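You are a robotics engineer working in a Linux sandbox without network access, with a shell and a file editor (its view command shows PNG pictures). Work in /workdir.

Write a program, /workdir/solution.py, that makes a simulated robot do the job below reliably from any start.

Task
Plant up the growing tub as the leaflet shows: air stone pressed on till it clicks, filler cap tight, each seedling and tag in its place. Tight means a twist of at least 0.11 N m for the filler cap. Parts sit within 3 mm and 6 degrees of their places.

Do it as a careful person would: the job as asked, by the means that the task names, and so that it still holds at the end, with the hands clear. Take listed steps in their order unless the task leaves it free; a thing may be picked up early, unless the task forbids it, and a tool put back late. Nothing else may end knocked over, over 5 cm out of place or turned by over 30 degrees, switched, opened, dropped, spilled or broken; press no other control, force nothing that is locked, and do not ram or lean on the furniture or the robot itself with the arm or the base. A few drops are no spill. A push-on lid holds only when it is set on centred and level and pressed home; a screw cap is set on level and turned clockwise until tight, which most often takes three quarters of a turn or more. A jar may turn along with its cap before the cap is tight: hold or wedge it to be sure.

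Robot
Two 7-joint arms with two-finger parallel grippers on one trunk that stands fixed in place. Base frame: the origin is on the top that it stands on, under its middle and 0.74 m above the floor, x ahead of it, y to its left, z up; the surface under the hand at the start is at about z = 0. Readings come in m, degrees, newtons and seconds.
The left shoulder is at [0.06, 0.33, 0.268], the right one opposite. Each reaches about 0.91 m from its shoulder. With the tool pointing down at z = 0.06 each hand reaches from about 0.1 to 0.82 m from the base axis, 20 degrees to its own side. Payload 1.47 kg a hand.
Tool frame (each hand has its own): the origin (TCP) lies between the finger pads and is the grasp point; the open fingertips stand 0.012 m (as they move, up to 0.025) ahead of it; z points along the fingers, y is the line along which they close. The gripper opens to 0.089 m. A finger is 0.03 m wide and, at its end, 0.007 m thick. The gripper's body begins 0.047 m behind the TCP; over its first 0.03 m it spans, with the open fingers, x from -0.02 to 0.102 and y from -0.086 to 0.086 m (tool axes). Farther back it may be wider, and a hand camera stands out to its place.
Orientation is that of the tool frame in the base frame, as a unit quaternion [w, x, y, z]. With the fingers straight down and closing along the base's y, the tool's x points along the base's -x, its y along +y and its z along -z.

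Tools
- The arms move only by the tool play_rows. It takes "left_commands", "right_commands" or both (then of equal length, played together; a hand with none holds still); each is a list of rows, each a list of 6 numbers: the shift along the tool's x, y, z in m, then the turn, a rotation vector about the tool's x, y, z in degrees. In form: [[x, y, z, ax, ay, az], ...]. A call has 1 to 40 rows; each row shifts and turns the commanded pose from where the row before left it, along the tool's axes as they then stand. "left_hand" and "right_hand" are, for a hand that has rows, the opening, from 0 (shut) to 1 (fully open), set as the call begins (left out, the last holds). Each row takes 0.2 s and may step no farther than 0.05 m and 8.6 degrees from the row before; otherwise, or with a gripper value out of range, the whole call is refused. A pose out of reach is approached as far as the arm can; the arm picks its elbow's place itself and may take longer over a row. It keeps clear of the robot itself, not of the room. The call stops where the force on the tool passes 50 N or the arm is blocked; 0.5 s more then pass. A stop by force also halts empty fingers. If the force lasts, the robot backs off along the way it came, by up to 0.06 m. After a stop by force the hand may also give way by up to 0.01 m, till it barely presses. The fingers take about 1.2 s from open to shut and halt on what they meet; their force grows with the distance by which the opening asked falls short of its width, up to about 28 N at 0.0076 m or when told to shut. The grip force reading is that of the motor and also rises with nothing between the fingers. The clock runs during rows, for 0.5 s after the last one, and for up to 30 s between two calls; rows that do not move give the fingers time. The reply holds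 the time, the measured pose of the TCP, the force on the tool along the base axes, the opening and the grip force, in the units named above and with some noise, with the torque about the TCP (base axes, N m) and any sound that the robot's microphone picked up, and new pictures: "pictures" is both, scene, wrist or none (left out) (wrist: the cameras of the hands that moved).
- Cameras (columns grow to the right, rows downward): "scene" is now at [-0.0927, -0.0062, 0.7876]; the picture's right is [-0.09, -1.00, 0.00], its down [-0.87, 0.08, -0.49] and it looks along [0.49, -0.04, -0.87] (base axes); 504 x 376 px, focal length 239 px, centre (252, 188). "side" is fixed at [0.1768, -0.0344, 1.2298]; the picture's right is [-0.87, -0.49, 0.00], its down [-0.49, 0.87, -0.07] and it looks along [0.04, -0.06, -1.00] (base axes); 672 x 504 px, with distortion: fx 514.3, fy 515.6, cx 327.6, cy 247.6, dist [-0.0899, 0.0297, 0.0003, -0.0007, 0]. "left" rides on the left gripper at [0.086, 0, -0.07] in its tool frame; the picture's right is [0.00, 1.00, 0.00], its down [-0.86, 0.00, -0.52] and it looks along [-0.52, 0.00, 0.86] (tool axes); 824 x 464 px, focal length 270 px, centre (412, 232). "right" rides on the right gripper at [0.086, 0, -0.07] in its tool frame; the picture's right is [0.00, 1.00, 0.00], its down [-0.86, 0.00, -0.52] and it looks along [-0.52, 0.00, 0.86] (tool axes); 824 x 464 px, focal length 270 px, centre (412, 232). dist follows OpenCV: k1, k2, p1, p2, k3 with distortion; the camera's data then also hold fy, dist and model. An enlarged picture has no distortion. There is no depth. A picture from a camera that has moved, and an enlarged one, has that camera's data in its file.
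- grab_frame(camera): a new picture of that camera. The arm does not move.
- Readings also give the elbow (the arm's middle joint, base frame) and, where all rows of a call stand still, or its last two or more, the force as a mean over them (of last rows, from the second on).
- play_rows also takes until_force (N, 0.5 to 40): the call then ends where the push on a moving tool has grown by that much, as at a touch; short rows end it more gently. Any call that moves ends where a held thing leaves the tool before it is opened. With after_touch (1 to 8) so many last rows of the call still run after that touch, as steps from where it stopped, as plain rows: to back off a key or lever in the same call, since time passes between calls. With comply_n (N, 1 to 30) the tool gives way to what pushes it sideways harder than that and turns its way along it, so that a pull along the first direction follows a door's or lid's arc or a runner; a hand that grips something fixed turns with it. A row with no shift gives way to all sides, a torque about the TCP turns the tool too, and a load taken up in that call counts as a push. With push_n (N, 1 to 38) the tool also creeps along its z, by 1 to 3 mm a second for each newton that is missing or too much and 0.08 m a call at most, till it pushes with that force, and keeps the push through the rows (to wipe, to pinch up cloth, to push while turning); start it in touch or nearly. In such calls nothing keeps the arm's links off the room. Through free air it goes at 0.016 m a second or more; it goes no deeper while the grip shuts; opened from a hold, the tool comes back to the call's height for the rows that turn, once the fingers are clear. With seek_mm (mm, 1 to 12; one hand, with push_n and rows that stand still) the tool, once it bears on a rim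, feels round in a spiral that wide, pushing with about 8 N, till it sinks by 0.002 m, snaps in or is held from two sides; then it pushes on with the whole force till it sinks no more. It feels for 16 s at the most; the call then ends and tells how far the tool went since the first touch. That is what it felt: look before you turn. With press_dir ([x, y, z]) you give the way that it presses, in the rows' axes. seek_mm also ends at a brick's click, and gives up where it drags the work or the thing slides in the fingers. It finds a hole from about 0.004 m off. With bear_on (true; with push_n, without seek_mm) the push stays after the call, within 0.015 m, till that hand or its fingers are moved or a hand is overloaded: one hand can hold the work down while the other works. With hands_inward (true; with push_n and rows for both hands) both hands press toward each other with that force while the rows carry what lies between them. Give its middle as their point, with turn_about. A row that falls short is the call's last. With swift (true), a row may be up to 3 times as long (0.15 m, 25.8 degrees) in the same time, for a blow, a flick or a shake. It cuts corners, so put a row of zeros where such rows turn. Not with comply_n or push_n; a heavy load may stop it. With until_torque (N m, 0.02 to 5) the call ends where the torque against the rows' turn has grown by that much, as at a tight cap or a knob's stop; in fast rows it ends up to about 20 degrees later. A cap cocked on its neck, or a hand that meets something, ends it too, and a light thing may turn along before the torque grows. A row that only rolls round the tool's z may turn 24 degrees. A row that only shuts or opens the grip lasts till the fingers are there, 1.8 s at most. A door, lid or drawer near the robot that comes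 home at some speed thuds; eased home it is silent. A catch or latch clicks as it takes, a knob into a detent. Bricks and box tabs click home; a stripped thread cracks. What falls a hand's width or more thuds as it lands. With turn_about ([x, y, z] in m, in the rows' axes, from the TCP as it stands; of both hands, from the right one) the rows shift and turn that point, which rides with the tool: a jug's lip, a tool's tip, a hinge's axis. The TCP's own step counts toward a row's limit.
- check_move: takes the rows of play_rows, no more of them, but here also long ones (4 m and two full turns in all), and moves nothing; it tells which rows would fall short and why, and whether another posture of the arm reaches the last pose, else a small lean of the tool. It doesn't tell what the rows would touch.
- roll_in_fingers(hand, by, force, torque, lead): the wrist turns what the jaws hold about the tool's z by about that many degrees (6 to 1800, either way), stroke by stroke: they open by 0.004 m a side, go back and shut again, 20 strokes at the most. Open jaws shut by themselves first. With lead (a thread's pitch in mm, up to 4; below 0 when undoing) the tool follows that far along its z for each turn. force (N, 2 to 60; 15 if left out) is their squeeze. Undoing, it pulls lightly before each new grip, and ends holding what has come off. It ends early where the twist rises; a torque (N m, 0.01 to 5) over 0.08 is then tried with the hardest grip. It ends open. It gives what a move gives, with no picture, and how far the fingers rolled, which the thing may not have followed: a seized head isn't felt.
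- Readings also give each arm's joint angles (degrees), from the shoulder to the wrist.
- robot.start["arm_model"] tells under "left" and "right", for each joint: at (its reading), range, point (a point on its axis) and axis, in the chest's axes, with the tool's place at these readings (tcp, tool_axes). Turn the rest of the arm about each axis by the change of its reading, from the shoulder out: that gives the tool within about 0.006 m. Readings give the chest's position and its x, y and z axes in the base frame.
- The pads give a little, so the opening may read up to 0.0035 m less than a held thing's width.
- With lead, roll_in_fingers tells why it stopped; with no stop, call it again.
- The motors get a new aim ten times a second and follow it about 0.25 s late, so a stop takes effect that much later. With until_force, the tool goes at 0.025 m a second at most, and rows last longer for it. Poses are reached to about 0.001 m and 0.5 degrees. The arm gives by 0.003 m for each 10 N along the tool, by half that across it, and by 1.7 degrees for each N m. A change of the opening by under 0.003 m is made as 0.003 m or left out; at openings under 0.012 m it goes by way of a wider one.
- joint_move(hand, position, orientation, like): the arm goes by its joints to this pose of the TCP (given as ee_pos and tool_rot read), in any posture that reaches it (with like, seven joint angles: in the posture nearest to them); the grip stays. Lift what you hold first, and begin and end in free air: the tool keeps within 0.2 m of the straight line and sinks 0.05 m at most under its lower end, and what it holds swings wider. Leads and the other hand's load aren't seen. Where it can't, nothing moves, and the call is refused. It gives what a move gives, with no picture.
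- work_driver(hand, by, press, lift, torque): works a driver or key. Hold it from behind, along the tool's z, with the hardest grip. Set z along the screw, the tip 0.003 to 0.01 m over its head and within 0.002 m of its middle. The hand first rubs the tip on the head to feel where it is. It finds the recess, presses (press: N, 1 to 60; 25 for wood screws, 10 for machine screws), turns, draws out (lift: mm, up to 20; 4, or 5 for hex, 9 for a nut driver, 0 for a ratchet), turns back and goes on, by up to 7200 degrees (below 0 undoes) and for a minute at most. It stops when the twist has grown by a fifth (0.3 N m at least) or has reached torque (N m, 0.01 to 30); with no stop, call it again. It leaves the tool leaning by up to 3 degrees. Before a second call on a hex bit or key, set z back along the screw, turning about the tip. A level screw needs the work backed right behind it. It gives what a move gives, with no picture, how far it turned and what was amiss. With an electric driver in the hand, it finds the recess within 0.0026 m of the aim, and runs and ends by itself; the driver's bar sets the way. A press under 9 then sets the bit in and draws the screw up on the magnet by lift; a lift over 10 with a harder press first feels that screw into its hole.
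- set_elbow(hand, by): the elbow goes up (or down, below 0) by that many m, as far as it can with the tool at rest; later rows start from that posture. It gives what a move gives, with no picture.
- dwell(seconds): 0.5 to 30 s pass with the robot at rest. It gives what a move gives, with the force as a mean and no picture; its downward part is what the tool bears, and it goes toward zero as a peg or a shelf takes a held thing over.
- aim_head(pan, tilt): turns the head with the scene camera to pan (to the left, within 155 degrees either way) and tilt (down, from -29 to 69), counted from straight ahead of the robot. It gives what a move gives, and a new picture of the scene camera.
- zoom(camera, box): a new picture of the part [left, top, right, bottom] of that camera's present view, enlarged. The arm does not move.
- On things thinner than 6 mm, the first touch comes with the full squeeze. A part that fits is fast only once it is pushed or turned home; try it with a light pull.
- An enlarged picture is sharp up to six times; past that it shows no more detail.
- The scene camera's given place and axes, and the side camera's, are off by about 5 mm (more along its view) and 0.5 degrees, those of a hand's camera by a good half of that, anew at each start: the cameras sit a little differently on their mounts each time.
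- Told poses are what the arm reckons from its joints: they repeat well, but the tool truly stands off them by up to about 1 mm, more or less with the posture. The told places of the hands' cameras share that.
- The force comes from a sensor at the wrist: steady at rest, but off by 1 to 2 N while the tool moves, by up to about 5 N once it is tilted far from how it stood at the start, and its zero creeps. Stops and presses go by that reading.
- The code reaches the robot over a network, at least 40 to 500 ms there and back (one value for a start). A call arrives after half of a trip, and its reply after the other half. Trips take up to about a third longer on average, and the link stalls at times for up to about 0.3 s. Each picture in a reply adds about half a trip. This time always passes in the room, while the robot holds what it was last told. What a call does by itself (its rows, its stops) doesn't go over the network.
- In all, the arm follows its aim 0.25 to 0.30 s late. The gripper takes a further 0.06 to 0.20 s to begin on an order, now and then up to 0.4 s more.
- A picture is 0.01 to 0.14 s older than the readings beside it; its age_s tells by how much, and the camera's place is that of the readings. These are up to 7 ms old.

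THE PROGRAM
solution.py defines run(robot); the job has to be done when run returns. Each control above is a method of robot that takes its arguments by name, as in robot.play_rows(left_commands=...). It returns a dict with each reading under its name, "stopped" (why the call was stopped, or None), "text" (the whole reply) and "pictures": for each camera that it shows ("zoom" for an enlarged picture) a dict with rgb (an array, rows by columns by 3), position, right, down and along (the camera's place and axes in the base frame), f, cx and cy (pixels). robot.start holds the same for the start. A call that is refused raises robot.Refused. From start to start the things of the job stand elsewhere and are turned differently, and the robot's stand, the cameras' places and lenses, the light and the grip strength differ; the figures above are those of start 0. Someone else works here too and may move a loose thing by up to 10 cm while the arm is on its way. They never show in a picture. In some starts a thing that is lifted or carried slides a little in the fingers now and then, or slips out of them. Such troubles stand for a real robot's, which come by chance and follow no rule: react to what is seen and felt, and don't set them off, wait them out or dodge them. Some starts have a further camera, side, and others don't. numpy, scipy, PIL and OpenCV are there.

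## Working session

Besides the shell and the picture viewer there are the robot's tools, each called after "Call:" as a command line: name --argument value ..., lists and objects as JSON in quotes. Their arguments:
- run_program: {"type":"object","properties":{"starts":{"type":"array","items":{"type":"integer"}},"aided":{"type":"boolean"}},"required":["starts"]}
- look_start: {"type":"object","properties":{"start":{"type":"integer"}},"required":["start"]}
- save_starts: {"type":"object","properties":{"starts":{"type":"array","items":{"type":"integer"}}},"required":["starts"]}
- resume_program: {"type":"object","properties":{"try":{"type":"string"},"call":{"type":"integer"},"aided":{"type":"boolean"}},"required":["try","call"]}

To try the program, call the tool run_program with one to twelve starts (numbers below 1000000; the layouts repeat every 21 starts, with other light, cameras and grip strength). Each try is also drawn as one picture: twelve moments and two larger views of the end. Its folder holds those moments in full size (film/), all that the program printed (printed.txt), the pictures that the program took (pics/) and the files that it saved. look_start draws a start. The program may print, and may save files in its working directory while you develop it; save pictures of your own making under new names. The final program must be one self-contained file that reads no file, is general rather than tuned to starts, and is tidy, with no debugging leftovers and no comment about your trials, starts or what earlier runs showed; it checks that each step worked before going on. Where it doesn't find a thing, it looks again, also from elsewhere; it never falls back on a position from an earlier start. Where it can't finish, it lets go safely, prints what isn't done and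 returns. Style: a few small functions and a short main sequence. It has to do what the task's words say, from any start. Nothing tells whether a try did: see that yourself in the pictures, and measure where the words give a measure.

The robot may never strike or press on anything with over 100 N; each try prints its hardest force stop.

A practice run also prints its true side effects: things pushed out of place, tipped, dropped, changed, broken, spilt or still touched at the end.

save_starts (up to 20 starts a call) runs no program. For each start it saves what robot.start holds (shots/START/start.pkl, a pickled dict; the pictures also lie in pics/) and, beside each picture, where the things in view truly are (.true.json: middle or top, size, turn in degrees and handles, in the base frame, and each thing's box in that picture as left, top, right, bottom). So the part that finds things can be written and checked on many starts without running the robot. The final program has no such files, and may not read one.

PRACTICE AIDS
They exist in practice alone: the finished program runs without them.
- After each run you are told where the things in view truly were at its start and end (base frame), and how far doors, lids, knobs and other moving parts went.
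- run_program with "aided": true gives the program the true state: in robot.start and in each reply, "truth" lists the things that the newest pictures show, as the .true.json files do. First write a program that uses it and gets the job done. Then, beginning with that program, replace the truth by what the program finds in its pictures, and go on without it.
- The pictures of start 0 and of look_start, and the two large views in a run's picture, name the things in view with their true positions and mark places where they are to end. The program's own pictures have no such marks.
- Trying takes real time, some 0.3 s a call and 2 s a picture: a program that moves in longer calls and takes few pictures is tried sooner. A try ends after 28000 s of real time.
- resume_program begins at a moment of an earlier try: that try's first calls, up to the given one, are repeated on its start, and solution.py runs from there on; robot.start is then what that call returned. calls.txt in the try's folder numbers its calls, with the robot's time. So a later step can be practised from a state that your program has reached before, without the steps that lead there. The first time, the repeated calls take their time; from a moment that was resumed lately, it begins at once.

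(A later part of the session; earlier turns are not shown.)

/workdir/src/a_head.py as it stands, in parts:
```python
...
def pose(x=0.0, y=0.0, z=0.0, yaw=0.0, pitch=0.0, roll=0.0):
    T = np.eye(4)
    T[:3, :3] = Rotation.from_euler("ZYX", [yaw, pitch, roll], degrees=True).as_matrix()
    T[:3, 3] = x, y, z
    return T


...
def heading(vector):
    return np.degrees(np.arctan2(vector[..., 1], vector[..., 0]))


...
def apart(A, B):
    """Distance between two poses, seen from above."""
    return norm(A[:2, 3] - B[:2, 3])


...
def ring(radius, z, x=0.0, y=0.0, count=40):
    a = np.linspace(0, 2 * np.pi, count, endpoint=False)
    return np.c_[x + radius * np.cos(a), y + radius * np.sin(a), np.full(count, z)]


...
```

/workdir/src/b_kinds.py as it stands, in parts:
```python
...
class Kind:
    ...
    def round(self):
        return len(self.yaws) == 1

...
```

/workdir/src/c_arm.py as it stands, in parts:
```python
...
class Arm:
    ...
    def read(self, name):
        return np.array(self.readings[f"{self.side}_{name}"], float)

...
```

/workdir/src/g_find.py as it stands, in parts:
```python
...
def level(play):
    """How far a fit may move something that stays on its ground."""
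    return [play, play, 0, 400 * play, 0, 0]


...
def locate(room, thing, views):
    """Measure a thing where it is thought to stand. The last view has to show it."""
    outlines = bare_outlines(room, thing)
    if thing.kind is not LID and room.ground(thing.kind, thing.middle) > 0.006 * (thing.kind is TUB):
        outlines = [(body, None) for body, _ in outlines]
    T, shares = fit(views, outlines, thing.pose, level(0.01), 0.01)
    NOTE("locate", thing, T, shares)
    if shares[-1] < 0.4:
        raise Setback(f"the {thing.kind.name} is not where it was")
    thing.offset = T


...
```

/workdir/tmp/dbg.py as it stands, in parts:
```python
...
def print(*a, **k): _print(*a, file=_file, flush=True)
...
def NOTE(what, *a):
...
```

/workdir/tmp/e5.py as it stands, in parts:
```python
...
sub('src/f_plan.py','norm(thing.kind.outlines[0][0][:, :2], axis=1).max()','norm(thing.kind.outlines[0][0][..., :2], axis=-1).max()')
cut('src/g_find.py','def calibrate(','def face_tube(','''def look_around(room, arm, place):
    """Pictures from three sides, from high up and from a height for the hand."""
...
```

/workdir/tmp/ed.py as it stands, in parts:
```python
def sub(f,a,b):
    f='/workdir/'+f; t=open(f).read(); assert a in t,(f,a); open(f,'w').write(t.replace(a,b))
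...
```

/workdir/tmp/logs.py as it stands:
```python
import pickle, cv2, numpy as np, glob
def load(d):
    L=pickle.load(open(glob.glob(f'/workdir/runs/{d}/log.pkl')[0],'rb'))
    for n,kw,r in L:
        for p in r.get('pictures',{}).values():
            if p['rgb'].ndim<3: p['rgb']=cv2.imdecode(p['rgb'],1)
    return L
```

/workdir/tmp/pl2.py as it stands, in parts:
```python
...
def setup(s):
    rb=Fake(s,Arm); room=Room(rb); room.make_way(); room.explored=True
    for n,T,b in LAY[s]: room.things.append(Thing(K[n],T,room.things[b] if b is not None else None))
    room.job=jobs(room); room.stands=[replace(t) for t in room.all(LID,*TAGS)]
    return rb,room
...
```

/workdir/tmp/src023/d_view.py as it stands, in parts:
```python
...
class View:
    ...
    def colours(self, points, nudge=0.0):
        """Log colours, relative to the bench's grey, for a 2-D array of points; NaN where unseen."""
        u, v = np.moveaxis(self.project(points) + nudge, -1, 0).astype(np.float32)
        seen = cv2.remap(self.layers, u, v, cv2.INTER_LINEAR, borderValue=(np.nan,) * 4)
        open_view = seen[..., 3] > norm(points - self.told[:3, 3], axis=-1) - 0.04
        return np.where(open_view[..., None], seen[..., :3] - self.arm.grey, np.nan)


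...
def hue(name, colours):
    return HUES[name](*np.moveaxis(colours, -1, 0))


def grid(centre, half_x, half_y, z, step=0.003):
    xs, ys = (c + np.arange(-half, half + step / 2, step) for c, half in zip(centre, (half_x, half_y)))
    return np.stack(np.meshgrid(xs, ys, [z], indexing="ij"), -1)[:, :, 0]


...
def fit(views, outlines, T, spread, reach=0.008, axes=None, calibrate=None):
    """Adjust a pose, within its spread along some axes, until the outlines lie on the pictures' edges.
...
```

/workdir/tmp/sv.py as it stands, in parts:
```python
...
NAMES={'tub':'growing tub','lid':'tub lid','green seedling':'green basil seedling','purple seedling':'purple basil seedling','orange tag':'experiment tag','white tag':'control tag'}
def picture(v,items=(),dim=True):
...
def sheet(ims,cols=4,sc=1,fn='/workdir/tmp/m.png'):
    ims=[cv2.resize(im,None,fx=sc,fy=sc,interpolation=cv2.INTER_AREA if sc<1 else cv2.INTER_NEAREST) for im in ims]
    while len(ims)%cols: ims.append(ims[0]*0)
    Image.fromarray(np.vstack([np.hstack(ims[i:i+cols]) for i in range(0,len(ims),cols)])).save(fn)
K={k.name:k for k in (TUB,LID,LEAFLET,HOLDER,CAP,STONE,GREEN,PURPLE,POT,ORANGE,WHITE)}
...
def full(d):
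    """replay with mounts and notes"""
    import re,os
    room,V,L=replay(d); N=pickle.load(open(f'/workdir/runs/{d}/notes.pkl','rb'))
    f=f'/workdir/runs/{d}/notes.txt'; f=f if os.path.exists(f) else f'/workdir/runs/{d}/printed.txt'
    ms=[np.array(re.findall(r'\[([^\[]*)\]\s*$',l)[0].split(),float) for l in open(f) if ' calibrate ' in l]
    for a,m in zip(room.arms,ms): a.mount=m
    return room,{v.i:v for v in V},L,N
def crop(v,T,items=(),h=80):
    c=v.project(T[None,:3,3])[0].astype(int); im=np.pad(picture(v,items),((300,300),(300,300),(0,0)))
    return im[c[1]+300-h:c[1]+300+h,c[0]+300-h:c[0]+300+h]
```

View /workdir/tmp/m.png

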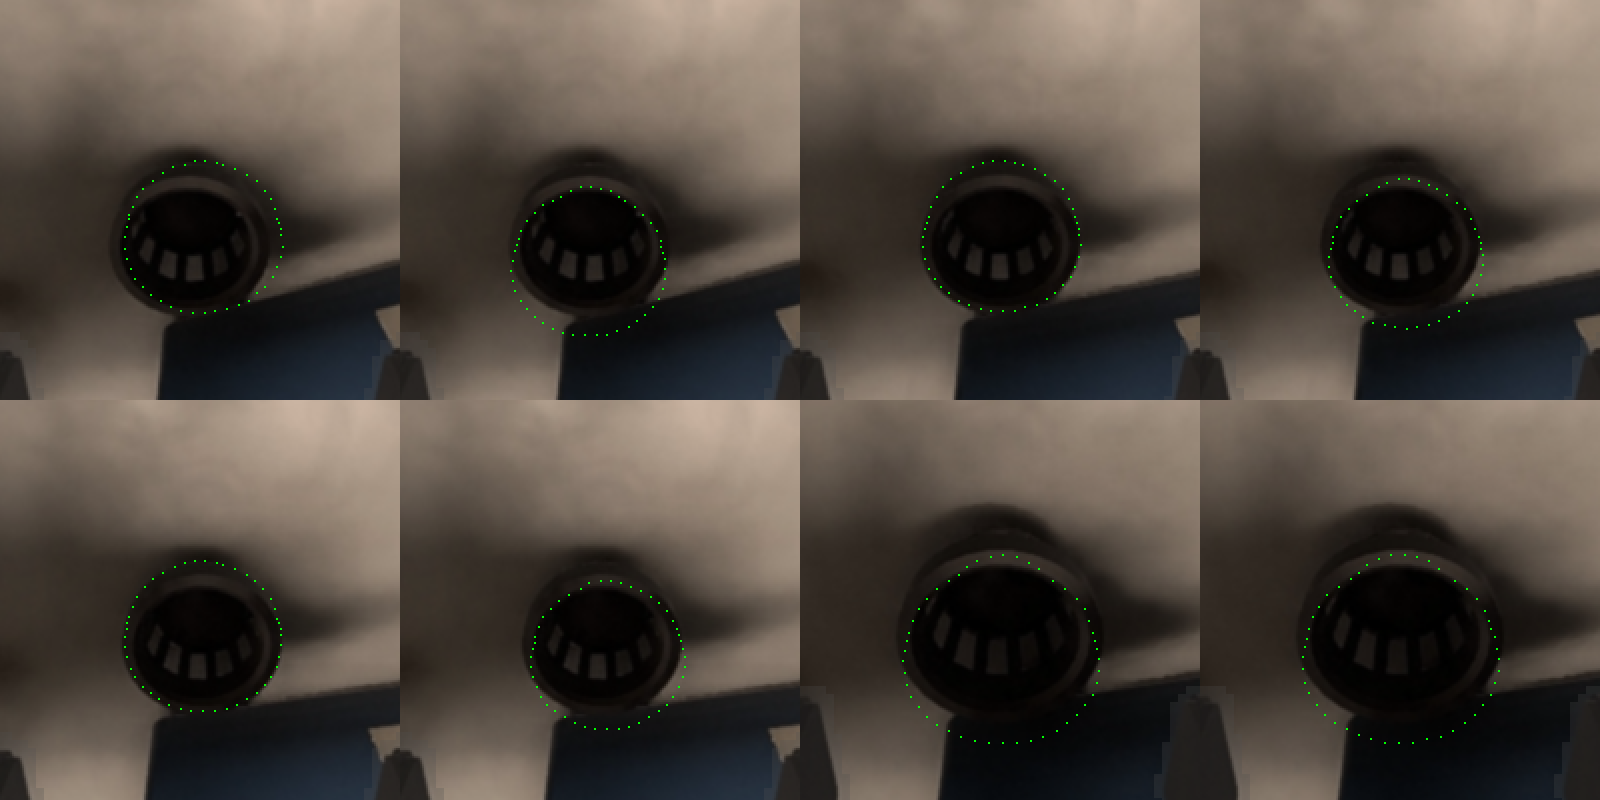

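```bash
cd /workdir/tmp; cat >> sv.py <<'E'
def greys(room,V):
    for a in room.arms:
        own=[v for v in V.values() if v.arm is a][1:6]; a.grey=np.nanmedian([v.colours(grid((.25,.3*a.foot[1,3]),.2,.33,0,.01)) for v in own],axis=(0,1,2))
def true_of(v,name,T):
    X=[t for t in v.truth if t['name']==NAMES.get(name,name)]
    return min(X,key=lambda t:norm(T[:2,3]-t['centre'][:2])) if X else None
E
cat > s55b.py <<'E'
from sv import *
np.set_printoptions(precision=2,suppress=True,linewidth=200)
# radial profile of pot top
for s in (55,54,58):
    room,V,L,N=full(f'025_start{s}'); greys(room,V)
    prof=[]
    for i,w,n,P,T in N:
        if w=='locate' and n=='net pot':
            t=true_of(V[i],n,P); c=t['centre']
            rs=np.arange(0.017,0.030,0.0005)
            pts=np.array([ring(r,0.0368,c[0],c[1]) for r in rs])
            prof.append(np.nanmedian(hue('bright',V[i].colours(pts)),1))
    print(rs*1000); print(np.array(prof)[:6])
E
python3 s55b.py
```

```text
[17.  17.5 18.  18.5 19.  19.5 20.  20.5 21.  21.5 22.  22.5 23.  23.5 24.  24.5 25.  25.5 26.  26.5 27.  27.5 28.  28.5 29.  29.5]
[[-2.04 -2.06 -2.04 -1.94 -1.77 -1.51 -1.44 -1.37 -1.34 -1.38 -1.5  -1.59 -1.57 -1.56 -1.58 -1.56 -1.36 -0.93 -0.45 -0.15 -0.07 -0.07 -0.07 -0.07 -0.08 -0.08]
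 [-2.01 -1.98 -1.98 -1.97 -1.87 -1.7  -1.61 -1.41 -1.4  -1.54 -1.6  -1.67 -1.7  -1.69 -1.7  -1.7  -1.6  -1.08 -0.42 -0.08 -0.02 -0.02 -0.02 -0.02 -0.03 -0.04]
 [-2.34 -2.33 -2.32 -2.32 -2.3  -2.21 -2.04 -1.86 -1.77 -1.66 -1.57 -1.64 -1.66 -1.52 -1.37 -1.34 -1.32 -1.33 -1.32 -1.23 -1.23 -1.19 -1.18 -1.14 -1.09 -1.08]
 [-2.38 -2.37 -2.39 -2.4  -2.37 -2.29 -2.12 -1.95 -1.9  -1.83 -1.7  -1.73 -1.72 -1.68 -1.58 -1.52 -1.5  -1.45 -1.39 -1.22 -1.13 -1.08 -1.07 -1.04 -1.02 -1.01]
 [-2.37 -2.37 -2.36 -2.37 -2.36 -2.29 -2.13 -1.89 -1.86 -1.83 -1.74 -1.73 -1.73 -1.73 -1.64 -1.63 -1.59 -1.52 -1.42 -1.25 -1.24 -1.17 -1.1  -1.11 -1.09 -1.06]
 [-2.34 -2.33 -2.32 -2.3  -2.28 -2.24 -2.07 -1.93 -1.84 -1.73 -1.7  -1.66 -1.66 -1.64 -1.59 -1.55 -1.5  -1.43 -1.33 -1.21 -1.11 -1.1  -1.05 -1.02 -1.   -0.98]]
[17.  17.5 18.  18.5 19.  19.5 20.  20.5 21.  21.5 22.  22.5 23.  23.5 24.  24.5 25.  25.5 26.  26.5 27.  27.5 28.  28.5 29.  29.5]
[[-1.95 -1.95 -1.96 -1.93 -1.84 -1.72 -1.66 -1.55 -1.57 -1.53 -1.41 -1.45 -1.5  -1.52 -1.54 -1.54 -1.43 -1.21 -0.91 -0.75 -0.68 -0.65 -0.65 -0.65 -0.65 -0.64]
 [-2.03 -2.04 -1.97 -1.9  -1.88 -1.82 -1.75 -1.73 -1.73 -1.7  -1.64 -1.57 -1.51 -1.54 -1.55 -1.53 -1.49 -1.35 -0.98 -0.7  -0.62 -0.62 -0.6  -0.6  -0.6  -0.6 ]
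 [-2.04 -2.04 -1.99 -1.9  -1.91 -1.93 -1.97 -1.94 -1.87 -1.75 -1.71 -1.67 -1.65 -1.63 -1.58 -1.47 -1.35 -1.24 -1.04 -0.93 -0.8  -0.7  -0.68 -0.68 -0.68 -0.67]
 [-2.06 -2.04 -1.88 -1.73 -1.68 -1.62 -1.65 -1.66 -1.73 -1.68 -1.67 -1.65 -1.63 -1.6  -1.52 -1.47 -1.35 -1.19 -1.05 -0.89 -0.75 -0.68 -0.63 -0.6  -0.6  -0.57]
 [-1.66 -1.62 -1.55 -1.35 -1.18 -1.15 -1.08 -1.08 -1.13 -1.15 -1.18 -1.09 -0.96 -0.93 -0.92 -0.93 -0.86 -0.68 -0.42 -0.25 -0.18 -0.17 -0.17 -0.18 -0.18 -0.18]
 [-1.65 -1.63 -1.62 -1.42 -1.37 -1.36 -1.35 -1.33 -1.34 -1.31 -1.25 -1.22 -1.19 -1.16 -1.15 -1.13 -1.09 -0.87 -0.56 -0.43 -0.38 -0.38 -0.38 -0.35 -0.36 -0.36]]
[17.  17.5 18.  18.5 19.  19.5 20.  20.5 21.  21.5 22.  22.5 23.  23.5 24.  24.5 25.  25.5 26.  26.5 27.  27.5 28.  28.5 29.  29.5]
[[-2.16 -2.15 -2.07 -1.97 -1.95 -1.96 -1.97 -1.95 -1.86 -1.81 -1.77 -1.77 -1.77 -1.75 -1.71 -1.56 -1.51 -1.38 -1.16 -0.98 -0.8  -0.8  -0.78 -0.78 -0.77 -0.77]
 [-2.25 -2.19 -2.06 -1.96 -1.93 -1.89 -1.9  -1.92 -1.94 -1.88 -1.8  -1.77 -1.8  -1.79 -1.76 -1.73 -1.66 -1.49 -1.25 -1.06 -1.   -1.   -0.97 -0.94 -0.93 -0.93]
 [-2.12 -1.98 -1.91 -1.77 -1.66 -1.65 -1.61 -1.5  -1.47 -1.4  -1.26 -1.15 -1.13 -1.12 -1.13 -1.13 -1.1  -0.96 -0.75 -0.54 -0.44 -0.4  -0.41 -0.41 -0.41 -0.41]
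 [-2.05 -2.   -1.9  -1.85 -1.83 -1.83 -1.82 -1.75 -1.63 -1.45 -1.3  -1.16 -1.14 -1.15 -1.2  -1.18 -1.2  -1.16 -0.98 -0.69 -0.49 -0.45 -0.45 -0.43 -0.44 -0.46]
 [-2.01 -1.91 -1.82 -1.8  -1.76 -1.79 -1.75 -1.79 -1.7  -1.7  -1.69 -1.7  -1.68 -1.66 -1.66 -1.62 -1.49 -1.25 -1.03 -0.9  -0.81 -0.76 -0.76 -0.76 -0.76 -0.76]
 [-2.16 -2.13 -2.04 -1.97 -1.9  -1.92 -1.92 -1.93 -1.9  -1.85 -1.79 -1.77 -1.76 -1.76 -1.77 -1.75 -1.71 -1.56 -1.37 -1.07 -1.01 -1.   -0.98 -0.95 -0.94 -0.93]]
```

```bash
cd /workdir/tmp; cat > s55c.py <<'E'
from sv import *
np.set_printoptions(precision=2,suppress=True,linewidth=200)
rng=np.random.default_rng(0)
import collections
R=collections.defaultdict(list)
def A(views,o,P): return fit(views,o,P,level(.01),.01)
def B(views,o,P,thr=.8):
    best=fit(views,o,P,level(.01),.01)
    for x,y in ((0,0),(.004,0),(-.004,0),(0,.004),(0,-.004)):
        if best[1][-1]<thr:
            best=max(best,fit(views,o,pose(x,y)@P,level(.005),.004),key=lambda r:r[1].mean())
    return best
for s in (53,54,55,56,57,58,59,60,61,62,73):
    room,V,L,N=full(f'025_start{s}'); greys(room,V)
    prev=None
    for i,w,n,P,T in N:
        if w=='locate' and n in ('net pot','filler cap','air stone','green seedling','purple seedling'):
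            t=true_of(V[i],n,P)
            if t is None or t['tilt']>3 or P[2,3]>0.003: continue
            first=not(prev and prev[0]==i-3)
            prev=(i,)
            if not first: continue
            c=np.array(t['centre'][:2])
            if norm(c-P[:2,3])>.012: continue
            for k in range(2):
                P0=P if k==0 else pose(*(c+rng.normal(0,.003,2)))
                for name,f in (('A',A),('B',B)):
                    T1,sh=f([V[i]],K[n].outlines,P0)
                    ok2=i+3 in V
                    T2,sh2=f([V[i],V[i+3]],K[n].outlines,T1) if ok2 else (T1,sh)
                    R[n,name].append((norm(T1[:2,3]-c)*1e3,sh[-1],norm(T2[:2,3]-c)*1e3,sh2[-1],s,i))
for k in sorted(R):
    X=np.array(R[k]); print(k,len(X),'err1 med/90/max',np.percentile(X[:,0],[50,90,100]),'err2',np.percentile(X[:,2],[50,90,100]),'share',np.percentile(X[:,1],[0,10,50]))
    print(X[(X[:,2]>2.2)|(X[:,1]<.5)])
E
time python3 s55c.py
```

```text
('air stone', 'A') 32 err1 med/90/max [0.69 1.4  1.86] err2 [0.82 1.5  2.01] share [1. 1. 1.]
[]
('air stone', 'B') 32 err1 med/90/max [0.69 1.4  1.86] err2 [0.82 1.5  2.01] share [1. 1. 1.]
[]
('filler cap', 'A') 32 err1 med/90/max [0.97 1.55 1.91] err2 [0.89 1.56 1.89] share [1. 1. 1.]
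[]
('filler cap', 'B') 32 err1 med/90/max [0.97 1.55 1.91] err2 [0.89 1.56 1.89] share [1. 1. 1.]
[]
('green seedling', 'A') 40 err1 med/90/max [0.93 1.29 8.8 ] err2 [0.93 1.45 8.47] share [0.66 0.77 0.85]
[[  8.65   0.66   8.36   0.48  57.   403.  ]
 [  8.8    0.67   8.47   0.53  57.   403.  ]]
('green seedling', 'B') 40 err1 med/90/max [0.96 1.29 8.65] err2 [0.93 1.45 8.49] share [0.66 0.77 0.85]
[[  8.65   0.66   8.49   0.49  57.   403.  ]
 [  2.24   0.72   2.37   0.65  57.   403.  ]]
('net pot', 'A') 100 err1 med/90/max [ 0.97  8.49 10.46] err2 [ 0.96  8.8  10.46] share [0.33 0.42 1.  ]
[[  9.95   0.34   9.95   0.34  55.   186.  ]
 [  9.77   0.42   9.77   0.42  55.   186.  ]
 [  9.2    0.41   9.2    0.41  55.   234.  ]
 [  8.46   0.33   8.46   0.33  55.   234.  ]
 [  8.15   0.38   8.15   0.38  55.   282.  ]
 [  9.48   0.39   9.48   0.39  55.   282.  ]
 [  9.46   0.38   9.46   0.38  55.   330.  ]
 [  8.75   0.36   8.75   0.36  55.   330.  ]
 [ 10.04   0.41  10.29   0.33  55.   378.  ]
 [  1.3    0.83   9.59   0.32  55.   378.  ]
 [ 10.46   0.38  10.46   0.38  55.   429.  ]
 [ 10.45   0.42  10.45   0.42  55.   429.  ]
 [ 10.08   0.37  10.08   0.37  55.   477.  ]
 [  2.11   0.49   2.11   0.49  55.   477.  ]
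 [  1.49   0.75   2.8    0.54  61.   322.  ]
 [  2.8    0.73   3.04   0.67  61.   345.  ]
 [  2.92   0.77   3.05   0.63  61.   345.  ]
 [  7.64   0.46   0.98   0.92  62.   185.  ]
 [  7.83   0.48   0.95   0.9   62.   185.  ]]
('net pot', 'B') 100 err1 med/90/max [0.92 1.57 2.96] err2 [0.85 1.58 2.96] share [0.69 0.8  1.  ]
[[  2.96   0.69   2.96   0.69  55.   186.  ]
 [  2.94   0.71   2.94   0.71  55.   186.  ]
 [  1.23   0.79   2.79   0.62  55.   378.  ]
 [  1.3    0.83   2.71   0.62  55.   378.  ]]
('purple seedling', 'A') 40 err1 med/90/max [0.83 1.5  1.8 ] err2 [0.89 1.52 1.57] share [0.74 0.81 0.85]
[]
('purple seedling', 'B') 40 err1 med/90/max [0.83 1.5  1.8 ] err2 [0.89 1.52 1.57] share [0.74 0.81 0.85]
[]
real	1m38.178s
user	1m35.288s
sys	0m3.627s
```

```bash
cd /workdir/tmp; grep -n "^\[40[0-9]\]\|^\[41[0-9]\]\|^\[42[0-9]\]\|^\[39[0-9]\]" ../runs/025_start57/notes.txt | cut -c1-200; cat > s57.py <<'E'
from sv import *
ims=[]
for s,I in ((57,(403,406)),(61,(345,348))):
    room,V,L,N=full(f'025_start{s}'); greys(room,V)
    for i,w,n,P,T in N:
        if w=='locate' and i in I:
            t=true_of(V[i],n,P); Tt=pose(*t['centre'][:2])
            ims+= [crop(V[i],P,[(K[n].outlines,Tt)],100),crop(V[i],P,[(K[n].outlines,T)],100)]
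sheet(ims,4,2)
E
python3 s57.py
```

```text
111:[390] locate lid d=[-0.4  0.5  0. ] -0.1/0.0 ERR=[ 0.6  1.3 -0. ] tilt 0 yaw -0.1 [0.9635]
112:[390] in hand purple seedling d=[-0.  -0.9  0. ] -0.0/0.1 ERR=[1.2 0.5 0.1] tilt 0 [0.8202]
113:[393] locate lid d=[-0.  -0.1  0. ] 0.0/0.0 ERR=[ 0.5  1.2 -0. ] tilt 0 yaw -0.1 [0.9635 0.9878]
114:[393] in hand purple seedling d=[-0.6 -0.5  0.1] 0.0/0.4 ERR=[ 0.4  1.1 -0.2] tilt 0 [0.8667]
116:[395] short purple seedling d=[ 1.  -0.2  1.2] -0.2/0.4
117:[399] check purple seedling d=[ 1.8 -3.   0.3] 0.2/4.4 ERR=[0.8 1.3 0.2] tilt 0 0.9
118:[399] CARRY green seedling right 0.0 -> 0.0 lean 24.0 24.0 6.83 26.0
119:[403] locate green seedling d=[-6.6  6.2  0. ] -2.0/0.0 ERR=[-5.4  6.8  0. ] tilt 0 [0.6517]
120:[406] locate green seedling d=[0.4 0.  0. ] 0.5/0.0 ERR=[-5.   6.8  0. ] tilt 0 [0.618  0.5393]
121:[414] in hand green seedling d=[-5.3 -1.  -1. ] 0.0/0.2 ERR=[-0.3  0.3 -1.6] tilt 0 [0.7865]
122:[417] in hand green seedling d=[-5.4 -0.9 -1.4] -0.0/0.3 ERR=[ 0.2  0.2 -1.8] tilt 0 [0.8202]
124:[419] short green seedling d=[ 0.3 -0.8 -1.9] -0.1/0.1
125:[423] check green seedling d=[0.9 0.  0.1] 0.2/2.2 ERR=[ 0.1 -0.2  0.1] tilt 0 0.5
```

View /workdir/tmp/m.png

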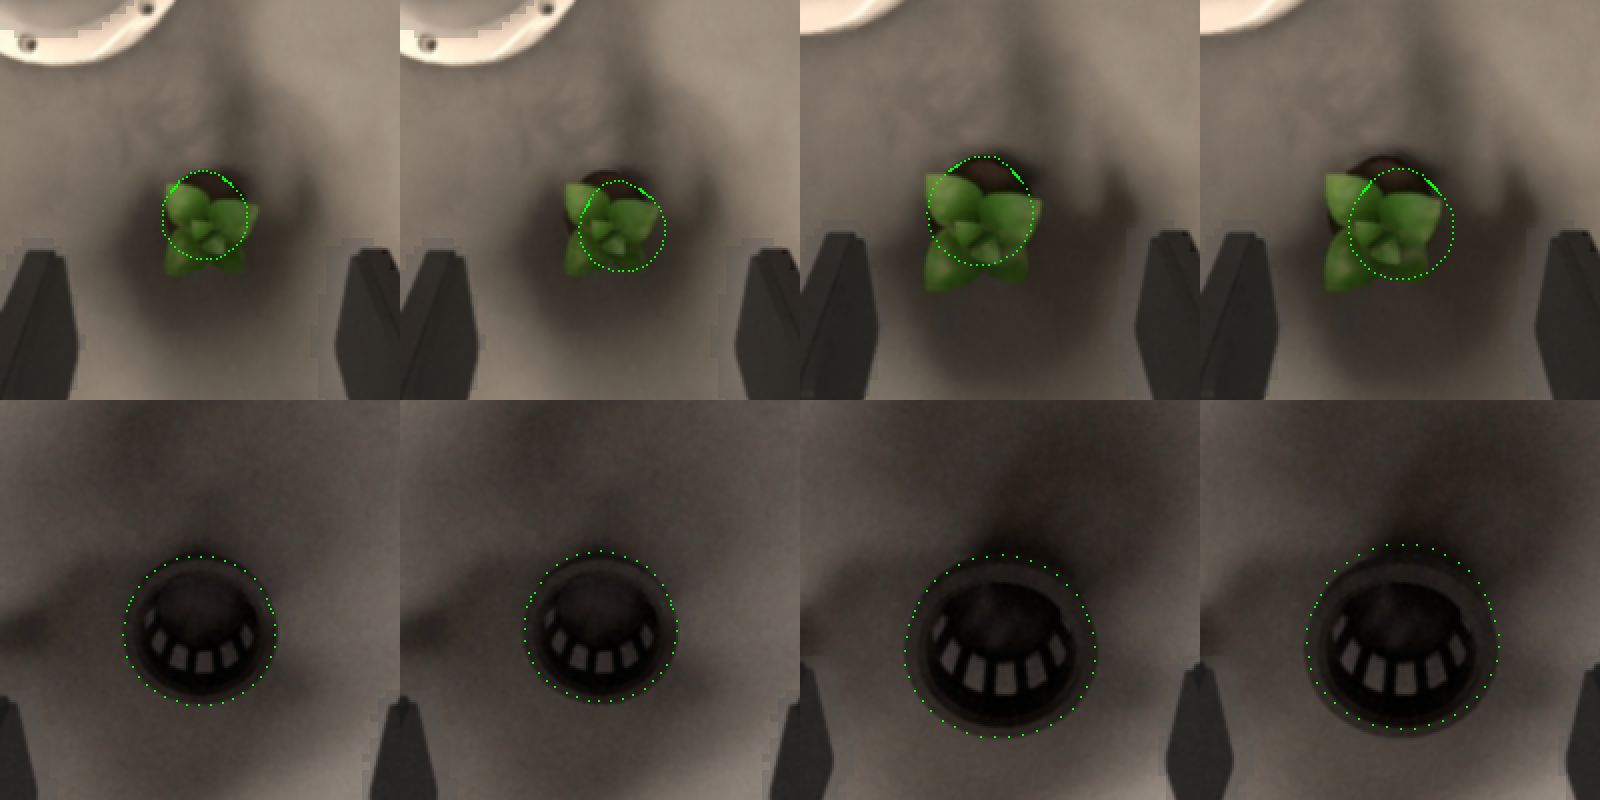

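```bash
cd /workdir/tmp; python3 - <<'E'
s=open('s55c.py').read()
a=s.index('def B('); b=s.index('for s in (53')
s=s[:a]+'''def B(views,o,P,thr=.8):
    tries=[fit(views,o,P,level(.01),.01)]
    if tries[0][1][-1]<thr:
        tries+=[fit(views,o,pose(*sh)@P,level(.004),.004) for sh in np.vstack([[0,0,0],ring(.005,0,count=5)])]
    return max(tries,key=lambda r:r[1].mean()-15*apart(r[0],P))
'''+s[b:]
s=s.replace("(('A',A),('B',B))","(('B',B),)").replace("for k in range(2)","for k in range(3)")
open('s55c.py','w').write(s)
E
time python3 s55c.py
```

```text
('air stone', 'B') 48 err1 med/90/max [0.69 1.39 1.86] err2 [0.82 1.5  2.01] share [1. 1. 1.]
[]
('filler cap', 'B') 48 err1 med/90/max [0.97 1.56 1.91] err2 [0.89 1.56 1.9 ] share [1. 1. 1.]
[]
('green seedling', 'B') 60 err1 med/90/max [0.94 1.29 2.19] err2 [0.93 1.45 2.46] share [0.65 0.78 0.85]
[[  2.19   0.72   2.36   0.64  57.   403.  ]
 [  2.18   0.73   2.46   0.63  57.   403.  ]]
('net pot', 'B') 150 err1 med/90/max [0.92 1.56 2.97] err2 [0.88 1.52 2.97] share [0.66 0.8  1.  ]
[[  2.97   0.67   2.97   0.67  55.   186.  ]
 [  2.85   0.66   2.85   0.66  55.   477.  ]]
('purple seedling', 'B') 60 err1 med/90/max [0.86 1.51 1.79] err2 [0.89 1.52 1.58] share [0.74 0.81 0.85]
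[]
real	1m18.421s
user	1m15.967s
sys	0m3.181s
```

```bash
cd /workdir; python3 - <<'E'
import sys; sys.path.insert(0,'tmp')
from ed import *
sub('src/g_find.py','''    T, shares = fit(views, outlines, thing.pose, level(0.01), 0.01)
    NOTE("locate", thing, T, shares)
    if shares[-1] < 0.4:''','''    fits = [fit(views, outlines, thing.pose, level(0.01), 0.01)]
    if fits[0][1][-1] < 0.8:
        fits += [fit(views, outlines, pose(*shift) @ thing.pose, level(0.004), 0.004)
                 for shift in [(0, 0), *ring(0.005, 0, count=5)]]
    T, shares = max(fits, key=lambda option: option[1].mean() - 15 * apart(option[0], thing.pose))
    NOTE("locate", thing, T, shares)
    if shares[-1] < 0.45:''')
E
grep -h "locate" runs/02[35]_*/notes.txt | grep -v "net pot" | awk '{s=$0; gsub(/.*\[/,"",s); gsub(/\]/,"",s); n=split(s,a," "); if (a[n]<0.7) print $0}' | cut -c1-160; cat tmp/q6.py; cat tmp/pl2.py; grep -v "ERR=\[ *-\?[01]\.[0-9] *-\?[01]\.[0-9]" runs/025_start73/notes.txt | cut -c1-220
```

```text
[93] locate tub d=[1.2 0.4 0. ] 0.3/0.0 ERR=[ 0.5  2.3 -0.5] tilt 0 yaw -0.3 [0.595]
[154] locate lid d=[-0.2  0.1  0. ] -0.0/0.0 ERR=[-0.1  0.7 -0. ] tilt 0 yaw -0.4 [0.9217 0.5764]
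[202] locate lid d=[0.  0.1 0. ] 0.0/0.0 ERR=[-0.2  0.6 -0. ] tilt 0 yaw -0.4 [0.9342 0.6504]
[94] locate tub d=[0.9 0.2 0. ] 0.3/0.0 ERR=[-0.3  1.6 -0.5] tilt 0 yaw -0.5 [0.6791]
[101] locate lid d=[0. 0. 0.] -0.0/0.0 ERR=[ 93.9 -10.1   0. ] tilt 0 yaw -2.4 [0.9745 0.0175]
[106] locate tub d=[ 1.3 -0.8  0. ] -0.6/0.0 ERR=[-0.3  1.  -0.5] tilt 0 yaw -0.1 [0.7238 0.6922]
[199] locate lid d=[-0.2 -0.1  0. ] -0.1/0.0 ERR=[ 0.2 -0.  -0. ] tilt 0 yaw -0.1 [0.9487 0.6764]
[294] locate lid d=[0.7 0.1 0. ] -0.5/0.0 ERR=[1.  0.1 0. ] tilt 0 yaw 0.3 [0.6406]
[297] locate lid d=[-0.1  0.2  0. ] 0.0/0.0 ERR=[0.9 0.3 0. ] tilt 0 yaw 0.3 [0.6406 0.6935]
[93] locate tub d=[-1.6  3.   0. ] -0.1/0.0 ERR=[-1.1  2.9 -0.5] tilt 0 yaw 0.2 [0.6559]
[365] locate lid d=[-0.   0.4  0. ] -0.0/0.0 ERR=[ 0.1  0.8 -0. ] tilt 0 yaw -0.0 [0.6343]
[106] locate tub d=[ -1.1 -13.9   0. ] 0.6/0.0 ERR=[74.3 -7.8 -0.5] tilt 0 yaw -0.5 [0.2417]
[176] locate tub d=[-0.3 -1.2  0. ] 0.5/0.0 ERR=[ 0.9 -0.1 -0.5] tilt 0 yaw 0.5 [0.6908 0.5595]
[416] locate lid d=[ 0.3 -0.2  0. ] -0.0/0.0 ERR=[1.1 0.6 0. ] tilt 0 yaw -0.0 [0.9651 0.6781]
[84] locate tub d=[-0.   0.1  0. ] 0.3/0.0 ERR=[-0.   0.3 -0.5] tilt 0 yaw 0.2 [1.     0.5407]
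[279] locate green seedling d=[-0.1  0.3 -0. ] 0.2/0.0 ERR=[ 0.3 -0.5  0. ] tilt 0 [0.7528 0.6742]
[145] locate filler cap d=[ 0. -0.  0.] -0.3/0.0 ERR=[ 16.3 -86.4   0. ] tilt 0 [1. 0.]
[385] locate lid d=[ 0.3 -1.   0. ] -0.1/0.0 ERR=[-1. -0. -0.] tilt 0 yaw -0.1 [0.6267]
[388] locate lid d=[-0.1  0.2  0. ] -0.0/0.0 ERR=[-1.1  0.1 -0. ] tilt 0 yaw -0.1 [0.6272 0.6285]
[434] locate lid d=[-0.2 -0.1  0. ] 0.0/0.0 ERR=[-0.8  0.1 -0. ] tilt 0 yaw -0.0 [0.9397 0.6854]
[75] locate air stone d=[-0. -0.  0.] -0.4/0.0 ERR=[-34.7 -43.1   0. ] tilt 0 [1. 0.]
[403] locate green seedling d=[-6.6  6.2  0. ] -2.0/0.0 ERR=[-5.4  6.8  0. ] tilt 0 [0.6517]
[406] locate green seedling d=[0.4 0.  0. ] 0.5/0.0 ERR=[-5.   6.8  0. ] tilt 0 [0.618  0.5393]
[176] locate lid d=[-0.1  0.   0. ] 0.0/0.0 ERR=[ 0.  -1.1 -0. ] tilt 0 yaw -0.1 [0.7863 0.6716]
[198] locate lid d=[-0.2  0.2  0. ] -0.0/0.0 ERR=[-0.3 -1.4 -0. ] tilt 0 yaw -0.6 [0.9388 0.6381]
[246] locate lid d=[-0.3 -0.   0. ] -0.0/0.0 ERR=[-0.5 -1.5 -0. ] tilt 0 yaw -0.7 [0.8713 0.4669]
[316] locate lid d=[-0.2 -0.3  0. ] 0.0/0.0 ERR=[-0.6  0.1 -0. ] tilt 0 yaw -0.1 [0.8192 0.6666]
[363] locate lid d=[0.1 0.  0. ] -0.0/0.0 ERR=[-1.3 -2.4 -0. ] tilt 0 yaw -0.7 [0.7012 0.6667]
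[387] locate lid d=[-0.3 -0.4  0. ] 0.2/0.0 ERR=[-0.8 -0.9 -0. ] tilt 0 yaw 0.0 [0.9062 0.5803]
[268] locate lid d=[-0.2 -0.1  0. ] -0.0/0.0 ERR=[-0.3 -1.3 -0. ] tilt 0 yaw 0.0 [0.8097 0.6468]
[161] locate tub d=[0.2 0.7 0. ] -0.1/0.0 ERR=[ 0.2 -0.4 -0.5] tilt 0 yaw -0.3 [0.7991 0.6712]
[276] locate lid d=[-0.3  0.1  0. ] 0.0/0.0 ERR=[-0.7  0.1 -0. ] tilt 0 yaw 0.5 [0.8824 0.6962]
[324] locate lid d=[-0.4  0.1  0. ] 0.0/0.0 ERR=[-0.3 -0.4 -0. ] tilt 0 yaw 0.5 [0.8984 0.6547]
[371] locate lid d=[-0.2  0.5  0. ] -0.0/0.0 ERR=[-1.4 -0.6 -0. ] tilt 0 yaw 0.1 [0.9851 0.6241]
[107] locate tub d=[0.1 0.3 0. ] 0.1/0.0 ERR=[ 0.3  0.6 -0.5] tilt 0 yaw 0.1 [0.9167 0.3284]
[199] locate tub d=[ 0.8 -2.4 -0. ] 0.2/0.0 ERR=[ 1.  -0.5 -0.5] tilt 0 yaw 0.4 [0.7832 0.6458]
[84] locate tub d=[ 0.  -0.4  0. ] -0.2/0.0 ERR=[-1.6  1.9 -0.5] tilt 0 yaw -0.3 [0.764  0.6104]
[341] locate lid d=[-0.3  0.1  0. ] -0.0/0.0 ERR=[ 0.7 -1.7 -0. ] tilt 0 yaw -0.1 [0.9692 0.5775]
from pl2 import *
np.set_printoptions(precision=3,suppress=True,linewidth=200)
def parts(room,arm,Q,gap,without):
    centres, radii, links = arm.spheres(Q, gap)
    other = room.other(arm)
    theirs, their_radii, _ = other.spheres(other.rest[None], FULL_GAP)
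    between = (norm(centres[:, :, None] - theirs[0], axis=-1) - their_radii - radii[:, None]).min()-.06
    columns = [block(arm.foot, 0, 0, 0.34, 0.06), block(other.foot, 0, 0, 0.25, 0.052)]
    own = clearance(centres[:, links:], radii[links:].clip(.025), columns)[0]
    out={'between':between,'own':own}
    for i,f in enumerate(room.fixtures): out[f'fix{i}']=clearance(centres,radii,[f])[0]
    for t in room.things:
        if t is not without and t.blocks(): out[t.kind.name]=min(out.get(t.kind.name,9),clearance(centres,radii,t.blocks())[0])
    out['range']=np.minimum(Q - EASY_RANGE[0], EASY_RANGE[1] - Q).min()*.001
    out['bench']=(centres[0,:,2]-radii)[radii>.02].min()-.004
    return {k:round(float(v)*1e3) for k,v in out.items() if v<.012}
def options(room,th,extra,leans=LEANS,n=4):
    best=[]
    for arm in room.arms:
        for lean in leans:
            if apart(arm.foot,th.pose)>.85: continue
            h,w=grips(room,th,lean,Thing(th.kind,pose(.3)))
            if not len(h): continue
            Q,sc=stances(room,arm,th.pose@h,w+extra,th); i=sc.argmax(); best.append((sc[i],arm,lean,Q[i],th.pose@h[i],w))
    best.sort(key=lambda b:-b[0])
    for b in best[:n]:
        q,_=b[1].inverse(b[4][None],b[3][None]); print('   ',extra,round(b[0]*1e3),b[1].side[0],b[2],parts(room,b[1],b[3][None],b[5]+extra,th),q.round()[0],parts(room,b[1],q,b[5]+extra,th))
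if __name__=='__main__':
    rb,room=setup(10); tub,lid=room.all(TUB,LID); lid.offset=tub.pose@pose(z=.075); cap=room.all(CAP)[0]; room.all(STONE)[0].away=True
    for extra in (.027,.016,.012): options(room,cap,extra,(0,12,-12,18,-18,24,-24,30,-30,36,-36,42,-42,48,58,68),7)
from sv import *
from fake import Fake
LAY=pickle.load(open('layouts.pkl','rb')); K={k.name:k for k in (TUB,LID,LEAFLET,HOLDER,CAP,STONE,GREEN,PURPLE,POT,ORANGE,WHITE)}
def setup(s):
    rb=Fake(s,Arm); room=Room(rb); room.make_way(); room.explored=True
    for n,T,b in LAY[s]: room.things.append(Thing(K[n],T,room.things[b] if b is not None else None))
    room.job=jobs(room); room.stands=[replace(t) for t in room.all(LID,*TAGS)]
    return rb,room
def jobs(room):
    tub,lid=room.all(TUB,LID)
    return ([Thing(STONE,pose(z=.018),tub),Thing(LID,pose(z=.075),tub),Thing(CAP,pose(z=.025),lid)]+[Thing(POT,pose(*h,-.012),lid) for h in HOLES]
      +[Thing(PURPLE if (tub.pose@pose(*h))[0,3]*0+h[1]>0 else GREEN,pose(*h,-.009),lid) for h in HOLES]+[Thing(ORANGE if h[0]>0 else WHITE,pose(*h,.014),lid) for h in SLOTS])
if __name__=='__main__':
  for s in map(int,sys.argv[1:]):
    t0=time.time(); rb,room=setup(s); out=f'{s}:'; done=[]
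    for seat in jobs(room):
        th=min([t for t in room.all(seat.kind) if t not in done],key=lambda t:apart(t.pose,seat.pose)); out+=' '+seat.kind.name[:3]
        for _ in range(3):
            try:
                c=plan(room,th,seat); lean=round(np.degrees(np.arcsin(c.grip[2,0])))
                out+=f'[{c.arm.side[0]}{lean or ""} {c.score*1e3:.0f}]'
                room.travel(c.arm,c.first); th.away=True; room.travel(c.arm,c.last); th.away=False
            except Setback as e: out+='FAIL '+str(e)+str([c.arm.read('joint angles').round(),c.first.round(),c.last.round()]); break
            th.offset,th.base=c.seat.offset,c.seat.base
            if apart(th.pose,seat.pose)<.001: break
        th.offset,th.base=seat.offset,seat.base; done.append(th)
    print(out,rb.n,f'{time.time()-t0:.0f}s',flush=True)
[45] calibrate tub d=[0. 0. 0.] 0.0/0.0 ERR=[ 2.6 15.4 -0.5] tilt 0 yaw 0.3 [1.   0.95 0.68 0.91 0.65 0.89 0.9  0.85 0.89 0.76 0.72] [-0.0025 -0.0016 -0.0025 -0.2225 -0.2401  0.0077]
[67] calibrate tub d=[0. 0. 0.] 0.0/0.0 ERR=[ 2.4 15.3 -0.5] tilt 0 yaw 0.1 [1.   0.88 0.85 0.84 0.83 0.81 0.93 0.75 0.84 0.85 0.86] [0.0017 0.0002 0.0013 0.2961 0.1924 0.1685]
[67] CARRY air stone left 0.0 -> 0.0 lean 12.0 12.0 11.17 26.0
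     [87] t=155.6 play_rows the force on the tool changed by as much as w []
[87] short air stone d=[ 0.6 -0.9  7.2] 0.1/0.5
[88] short air stone d=[-6.4 -2.7  1.7] 0.2/0.7
     [89] t=176.1 play_rows None ['heard: snap']
[92] CARRY lid left 0.0 -> 0.0 lean 0.0 0.0 14.18 26.0
[113] locate tub d=[-7.7 -1.3  0. ] 0.4/0.0 ERR=[ 0.1 -0.  -0.5] tilt 0 yaw -0.3 [0.8342 0.7898 0.7327 0.765  0.8523 0.8203]
[128] in hand lid d=[ 0.4 -0.1  0.4] 0.2/0.1 ERR=[ 0.7 -1.   0.7] tilt 0 yaw -0.4 [0.983]
     [133] t=258.8 play_rows the force on the tool changed by as much as w []
[133] short lid d=[ 0.7 -0.1  0.6] -0.0/0.1
[137] CARRY filler cap left 0.0 -> 0.0 lean 36.0 36.0 -2.56 13.0
     [146] t=297.1 play_rows None ["left hand out of reach, approached as far as the arm can: row 3 (row 3: the arm would meet the robot's body; short by 0.008 m and 0.0 degrees)"]
SETBACK something is in the way of the left hand
[190] CARRY filler cap left 0.0 -> 0.0 lean 24.0 24.0 -4.78 26.0
[195] locate filler cap d=[-0.1  0.3  0. ] -1.3/0.0 ERR=[ 0.4 -0.   0. ] tilt 0 [1.]
[198] locate filler cap d=[0.  0.1 0. ] -0.7/0.0 ERR=[0.4 0.  0. ] tilt 0 [1. 1.]
     [200] t=403.9 play_rows the force on the tool changed by as much as w []
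SETBACK something is in the way of the left hand
SETBACK no arm can take the filler cap to its place
SETBACK no arm can take the filler cap to its place
SETBACK no arm can take the filler cap to its place
SETBACK no arm can take the filler cap to its place
SETBACK no arm can take the filler cap to its place
Stopped: the filler cap could not be put in its place. Not done: filler cap, net pot, net pot, net pot, net pot, purple seedling, green seedling, purple seedling, green seedling, orange tag, orange tag, white tag, white 
```

```bash
cd /workdir; python3 - <<'E'
import sys; sys.path.insert(0,'tmp')
from ed import *
sub('src/g_find.py','if fits[0][1][-1] < 0.8:','if thing.kind.round and fits[0][1][-1] < 0.8:')
sub('src/g_find.py','    if shares[-1] < 0.45:','    if shares[-1] < 0.4:')
E
cd tmp; python3 q6.py; python3 - <<'E'
from pl2 import *
rb,room=setup(10)
for t in room.things: print(t.kind.name,t.pose[:3,3].round(3),heading(t.pose[:3,0]).round())
print(room.end)
L=load('025_start73')
for i in (145,146,198,199,200,201):
    n,kw,r=L[i]; print(i,n,r.get('left_ee_pos'),r.get('left_tool_rot'),r.get('left_contact_force'),r.get('left_ft_torque'),r.get('left_joint angles'),r.get('left_finger_gap'))
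room,V,L,N=full('025_start73')
sheet([picture(V[i]) for i in (195,198)],1,1)
E
ls ../runs/025_start73/ ../runs/025_start73/film | head -40
```

```text
    0.027 -2 l 30 {'own': 5} [ 20. -25.  55. 171.  19.  57. 156.] {'own': 2, 'tub': 3, 'lid': 11, 'range': 4}
    0.027 -4 l -42 {'own': -2} [ 60.  -8. -36. 168.  14.  58.  14.] {'own': -2, 'tub': -4, 'lid': -4, 'bench': -4}
    0.027 -4 l 68 {'own': 1} [ 135.  -43. -126.  148.  -13.   75. -145.] {'own': 1, 'tub': -1, 'lid': -1}
    0.027 -4 l -30 {'own': 2} [ 61. -22.  24. 175.  -4.  53. -21.] {'own': 2, 'tub': -4, 'lid': 5, 'range': 9}
    0.027 -5 l -36 {'own': -2} [ 58. -17. -34. 173.   8.  54.  21.] {'own': -2, 'tub': -4, 'lid': -4, 'range': 11, 'bench': 8}
    0.027 -5 l 58 {'own': 0} [ 125.  -36. -115.  156.  -13.   68. -145.] {'own': 0, 'tub': -2, 'lid': -2}
    0.027 -5 l 24 {'own': -1} [ 43. -31.  39. 178.  16.  52. 151.] {'own': -3, 'tub': 10, 'range': 6}
    0.016 1 l 68 {'own': 4} [ 135.  -43. -126.  148.  -13.   75. -145.] {'own': 4, 'tub': 4, 'lid': 4}
    0.016 0 l -36 {'own': 1} [ 58. -17. -34. 173.   8.  54.  21.] {'own': 1, 'tub': 1, 'lid': 1, 'range': 11, 'bench': 8}
    0.016 0 l 58 {'own': 3} [ 125.  -36. -115.  156.  -13.   68. -145.] {'own': 3, 'tub': 3, 'lid': 3}
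    0.016 0 l -30 {'own': 1} [ 55. -26. -31. 178.   2.  52.  28.] {'own': 1, 'tub': 0, 'lid': 1, 'range': 6}
    0.016 -1 l 36 {'own': 1} [  58.  -17.  -34.  173.    8.   54. -159.] {'own': 1, 'tub': 1, 'lid': 1, 'range': 1}
    0.016 -1 l 42 {'own': 2} [  89.  -17.  -70.  168.    1.   57. -155.] {'own': 2, 'tub': 2, 'lid': 2, 'range': 5}
    0.016 -1 l 48 {'own': 2} [ 108.  -35.  -98.  163.  -19.   63. -140.] {'own': 2, 'tub': 2, 'lid': 2}
    0.012 2 l -36 {'own': 3} [ 58. -17. -34. 173.   8.  54.  21.] {'own': 3, 'tub': 3, 'lid': 3, 'range': 11, 'bench': 8}
    0.012 2 l 68 {'own': 5} [ 135.  -43. -126.  148.  -13.   75. -145.] {'own': 5, 'tub': 6, 'lid': 6}
    0.012 2 l -30 {'own': 2} [ 55. -26. -31. 178.   2.  52.  28.] {'own': 2, 'tub': 2, 'lid': 2, 'range': 6}
    0.012 1 l 58 {'own': 4} [ 125.  -36. -115.  156.  -13.   68. -145.] {'own': 4, 'tub': 5, 'lid': 5}
    0.012 1 l 42 {'own': 3} [  89.  -17.  -70.  168.    1.   57. -155.] {'own': 3, 'tub': 4, 'lid': 4, 'range': 5}
    0.012 1 l 30 {'own': 2} [  55.  -26.  -31.  178.    2.   52. -152.] {'own': 2, 'tub': 2, 'lid': 2, 'range': 6}
    0.012 0 l 36 {'own': 2} [  56.  -25.  -45.  177.    2.   52. -148.] {'own': 2, 'range': 7}
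tub [0.26  0.042 0.   ] 172.0
lid [0.488 0.396 0.   ] 20.0
leaflet [ 0.452 -0.018  0.   ] -86.0
tag holder [ 0.451 -0.361  0.   ] 92.0
filler cap [0.122 0.229 0.   ] 0.0
air stone [0.249 0.287 0.   ] 0.0
green seedling [ 0.558 -0.31   0.   ] 0.0
green seedling [ 0.292 -0.141  0.   ] 0.0
purple seedling [ 0.291 -0.379  0.   ] 0.0
purple seedling [ 0.382 -0.256  0.   ] 0.0
net pot [ 0.252 -0.221  0.   ] 0.0
net pot [ 0.36  -0.338  0.   ] 0.0
net pot [ 0.031 -0.116  0.   ] 0.0
net pot [ 0.203 -0.387  0.   ] 0.0
orange tag [ 0.453 -0.433  0.012] 92.0
white tag [ 0.452 -0.385  0.012] 92.0
white tag [ 0.45  -0.337  0.012] 92.0
orange tag [ 0.449 -0.289  0.012] 92.0
-0.5519999999999996
145 play_rows [0.1372, 0.2327, 0.0661] [0.042, 0.943, 0.122, -0.306] [-0.8, -0.3, -0.2] [0.03, -0.07, -0.01] [44.3, -32.0, -32.6, 175.2, 3.7, 63.0, 32.4] 0.0528
146 play_rows [0.1364, 0.2321, 0.0503] [0.039, 0.944, 0.122, -0.304] [-0.8, -0.4, -0.3] [0.04, -0.07, -0.02] [46.3, -27.4, -33.6, 175.9, 5.3, 57.9, 30.4] 0.0528
198 grab_frame None None None None None None
199 play_rows [0.1262, 0.2232, 0.0662] [-0.141, 0.718, 0.665, 0.153] [0.3, -1.0, -0.1] [0.14, 0.06, 0.04] [46.1, -42.5, 35.7, 176.8, 14.8, 63.8, 145.6] 0.0656
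200 play_rows [0.126, 0.223, 0.0371] [-0.141, 0.718, 0.665, 0.152] [0.1, -1.1, 0.0] [0.16, 0.03, 0.02] [49.7, -31.4, 30.8, 178.5, 9.0, 52.4, 152.2] 0.0656
201 play_rows [0.1262, 0.2228, 0.0671] [-0.141, 0.718, 0.664, 0.153] [0.2, -1.1, -0.2] [0.16, 0.05, 0.04] [51.5, -40.7, 28.3, 176.9, 9.3, 63.2, 149.8] 0.0656
../runs/025_start73/:
calls.txt
film
film.png
log.pkl
notes.pkl
notes.txt
pics
printed.txt
solution.py

../runs/025_start73/film:
00_0s.png
01_38s.png
02_63s.png
03_100s.png
04_127s.png
05_196s.png
06_246s.png
07_354s.png
08_450s.png
09_648s.png
10_774s.png
11_816s.png
```

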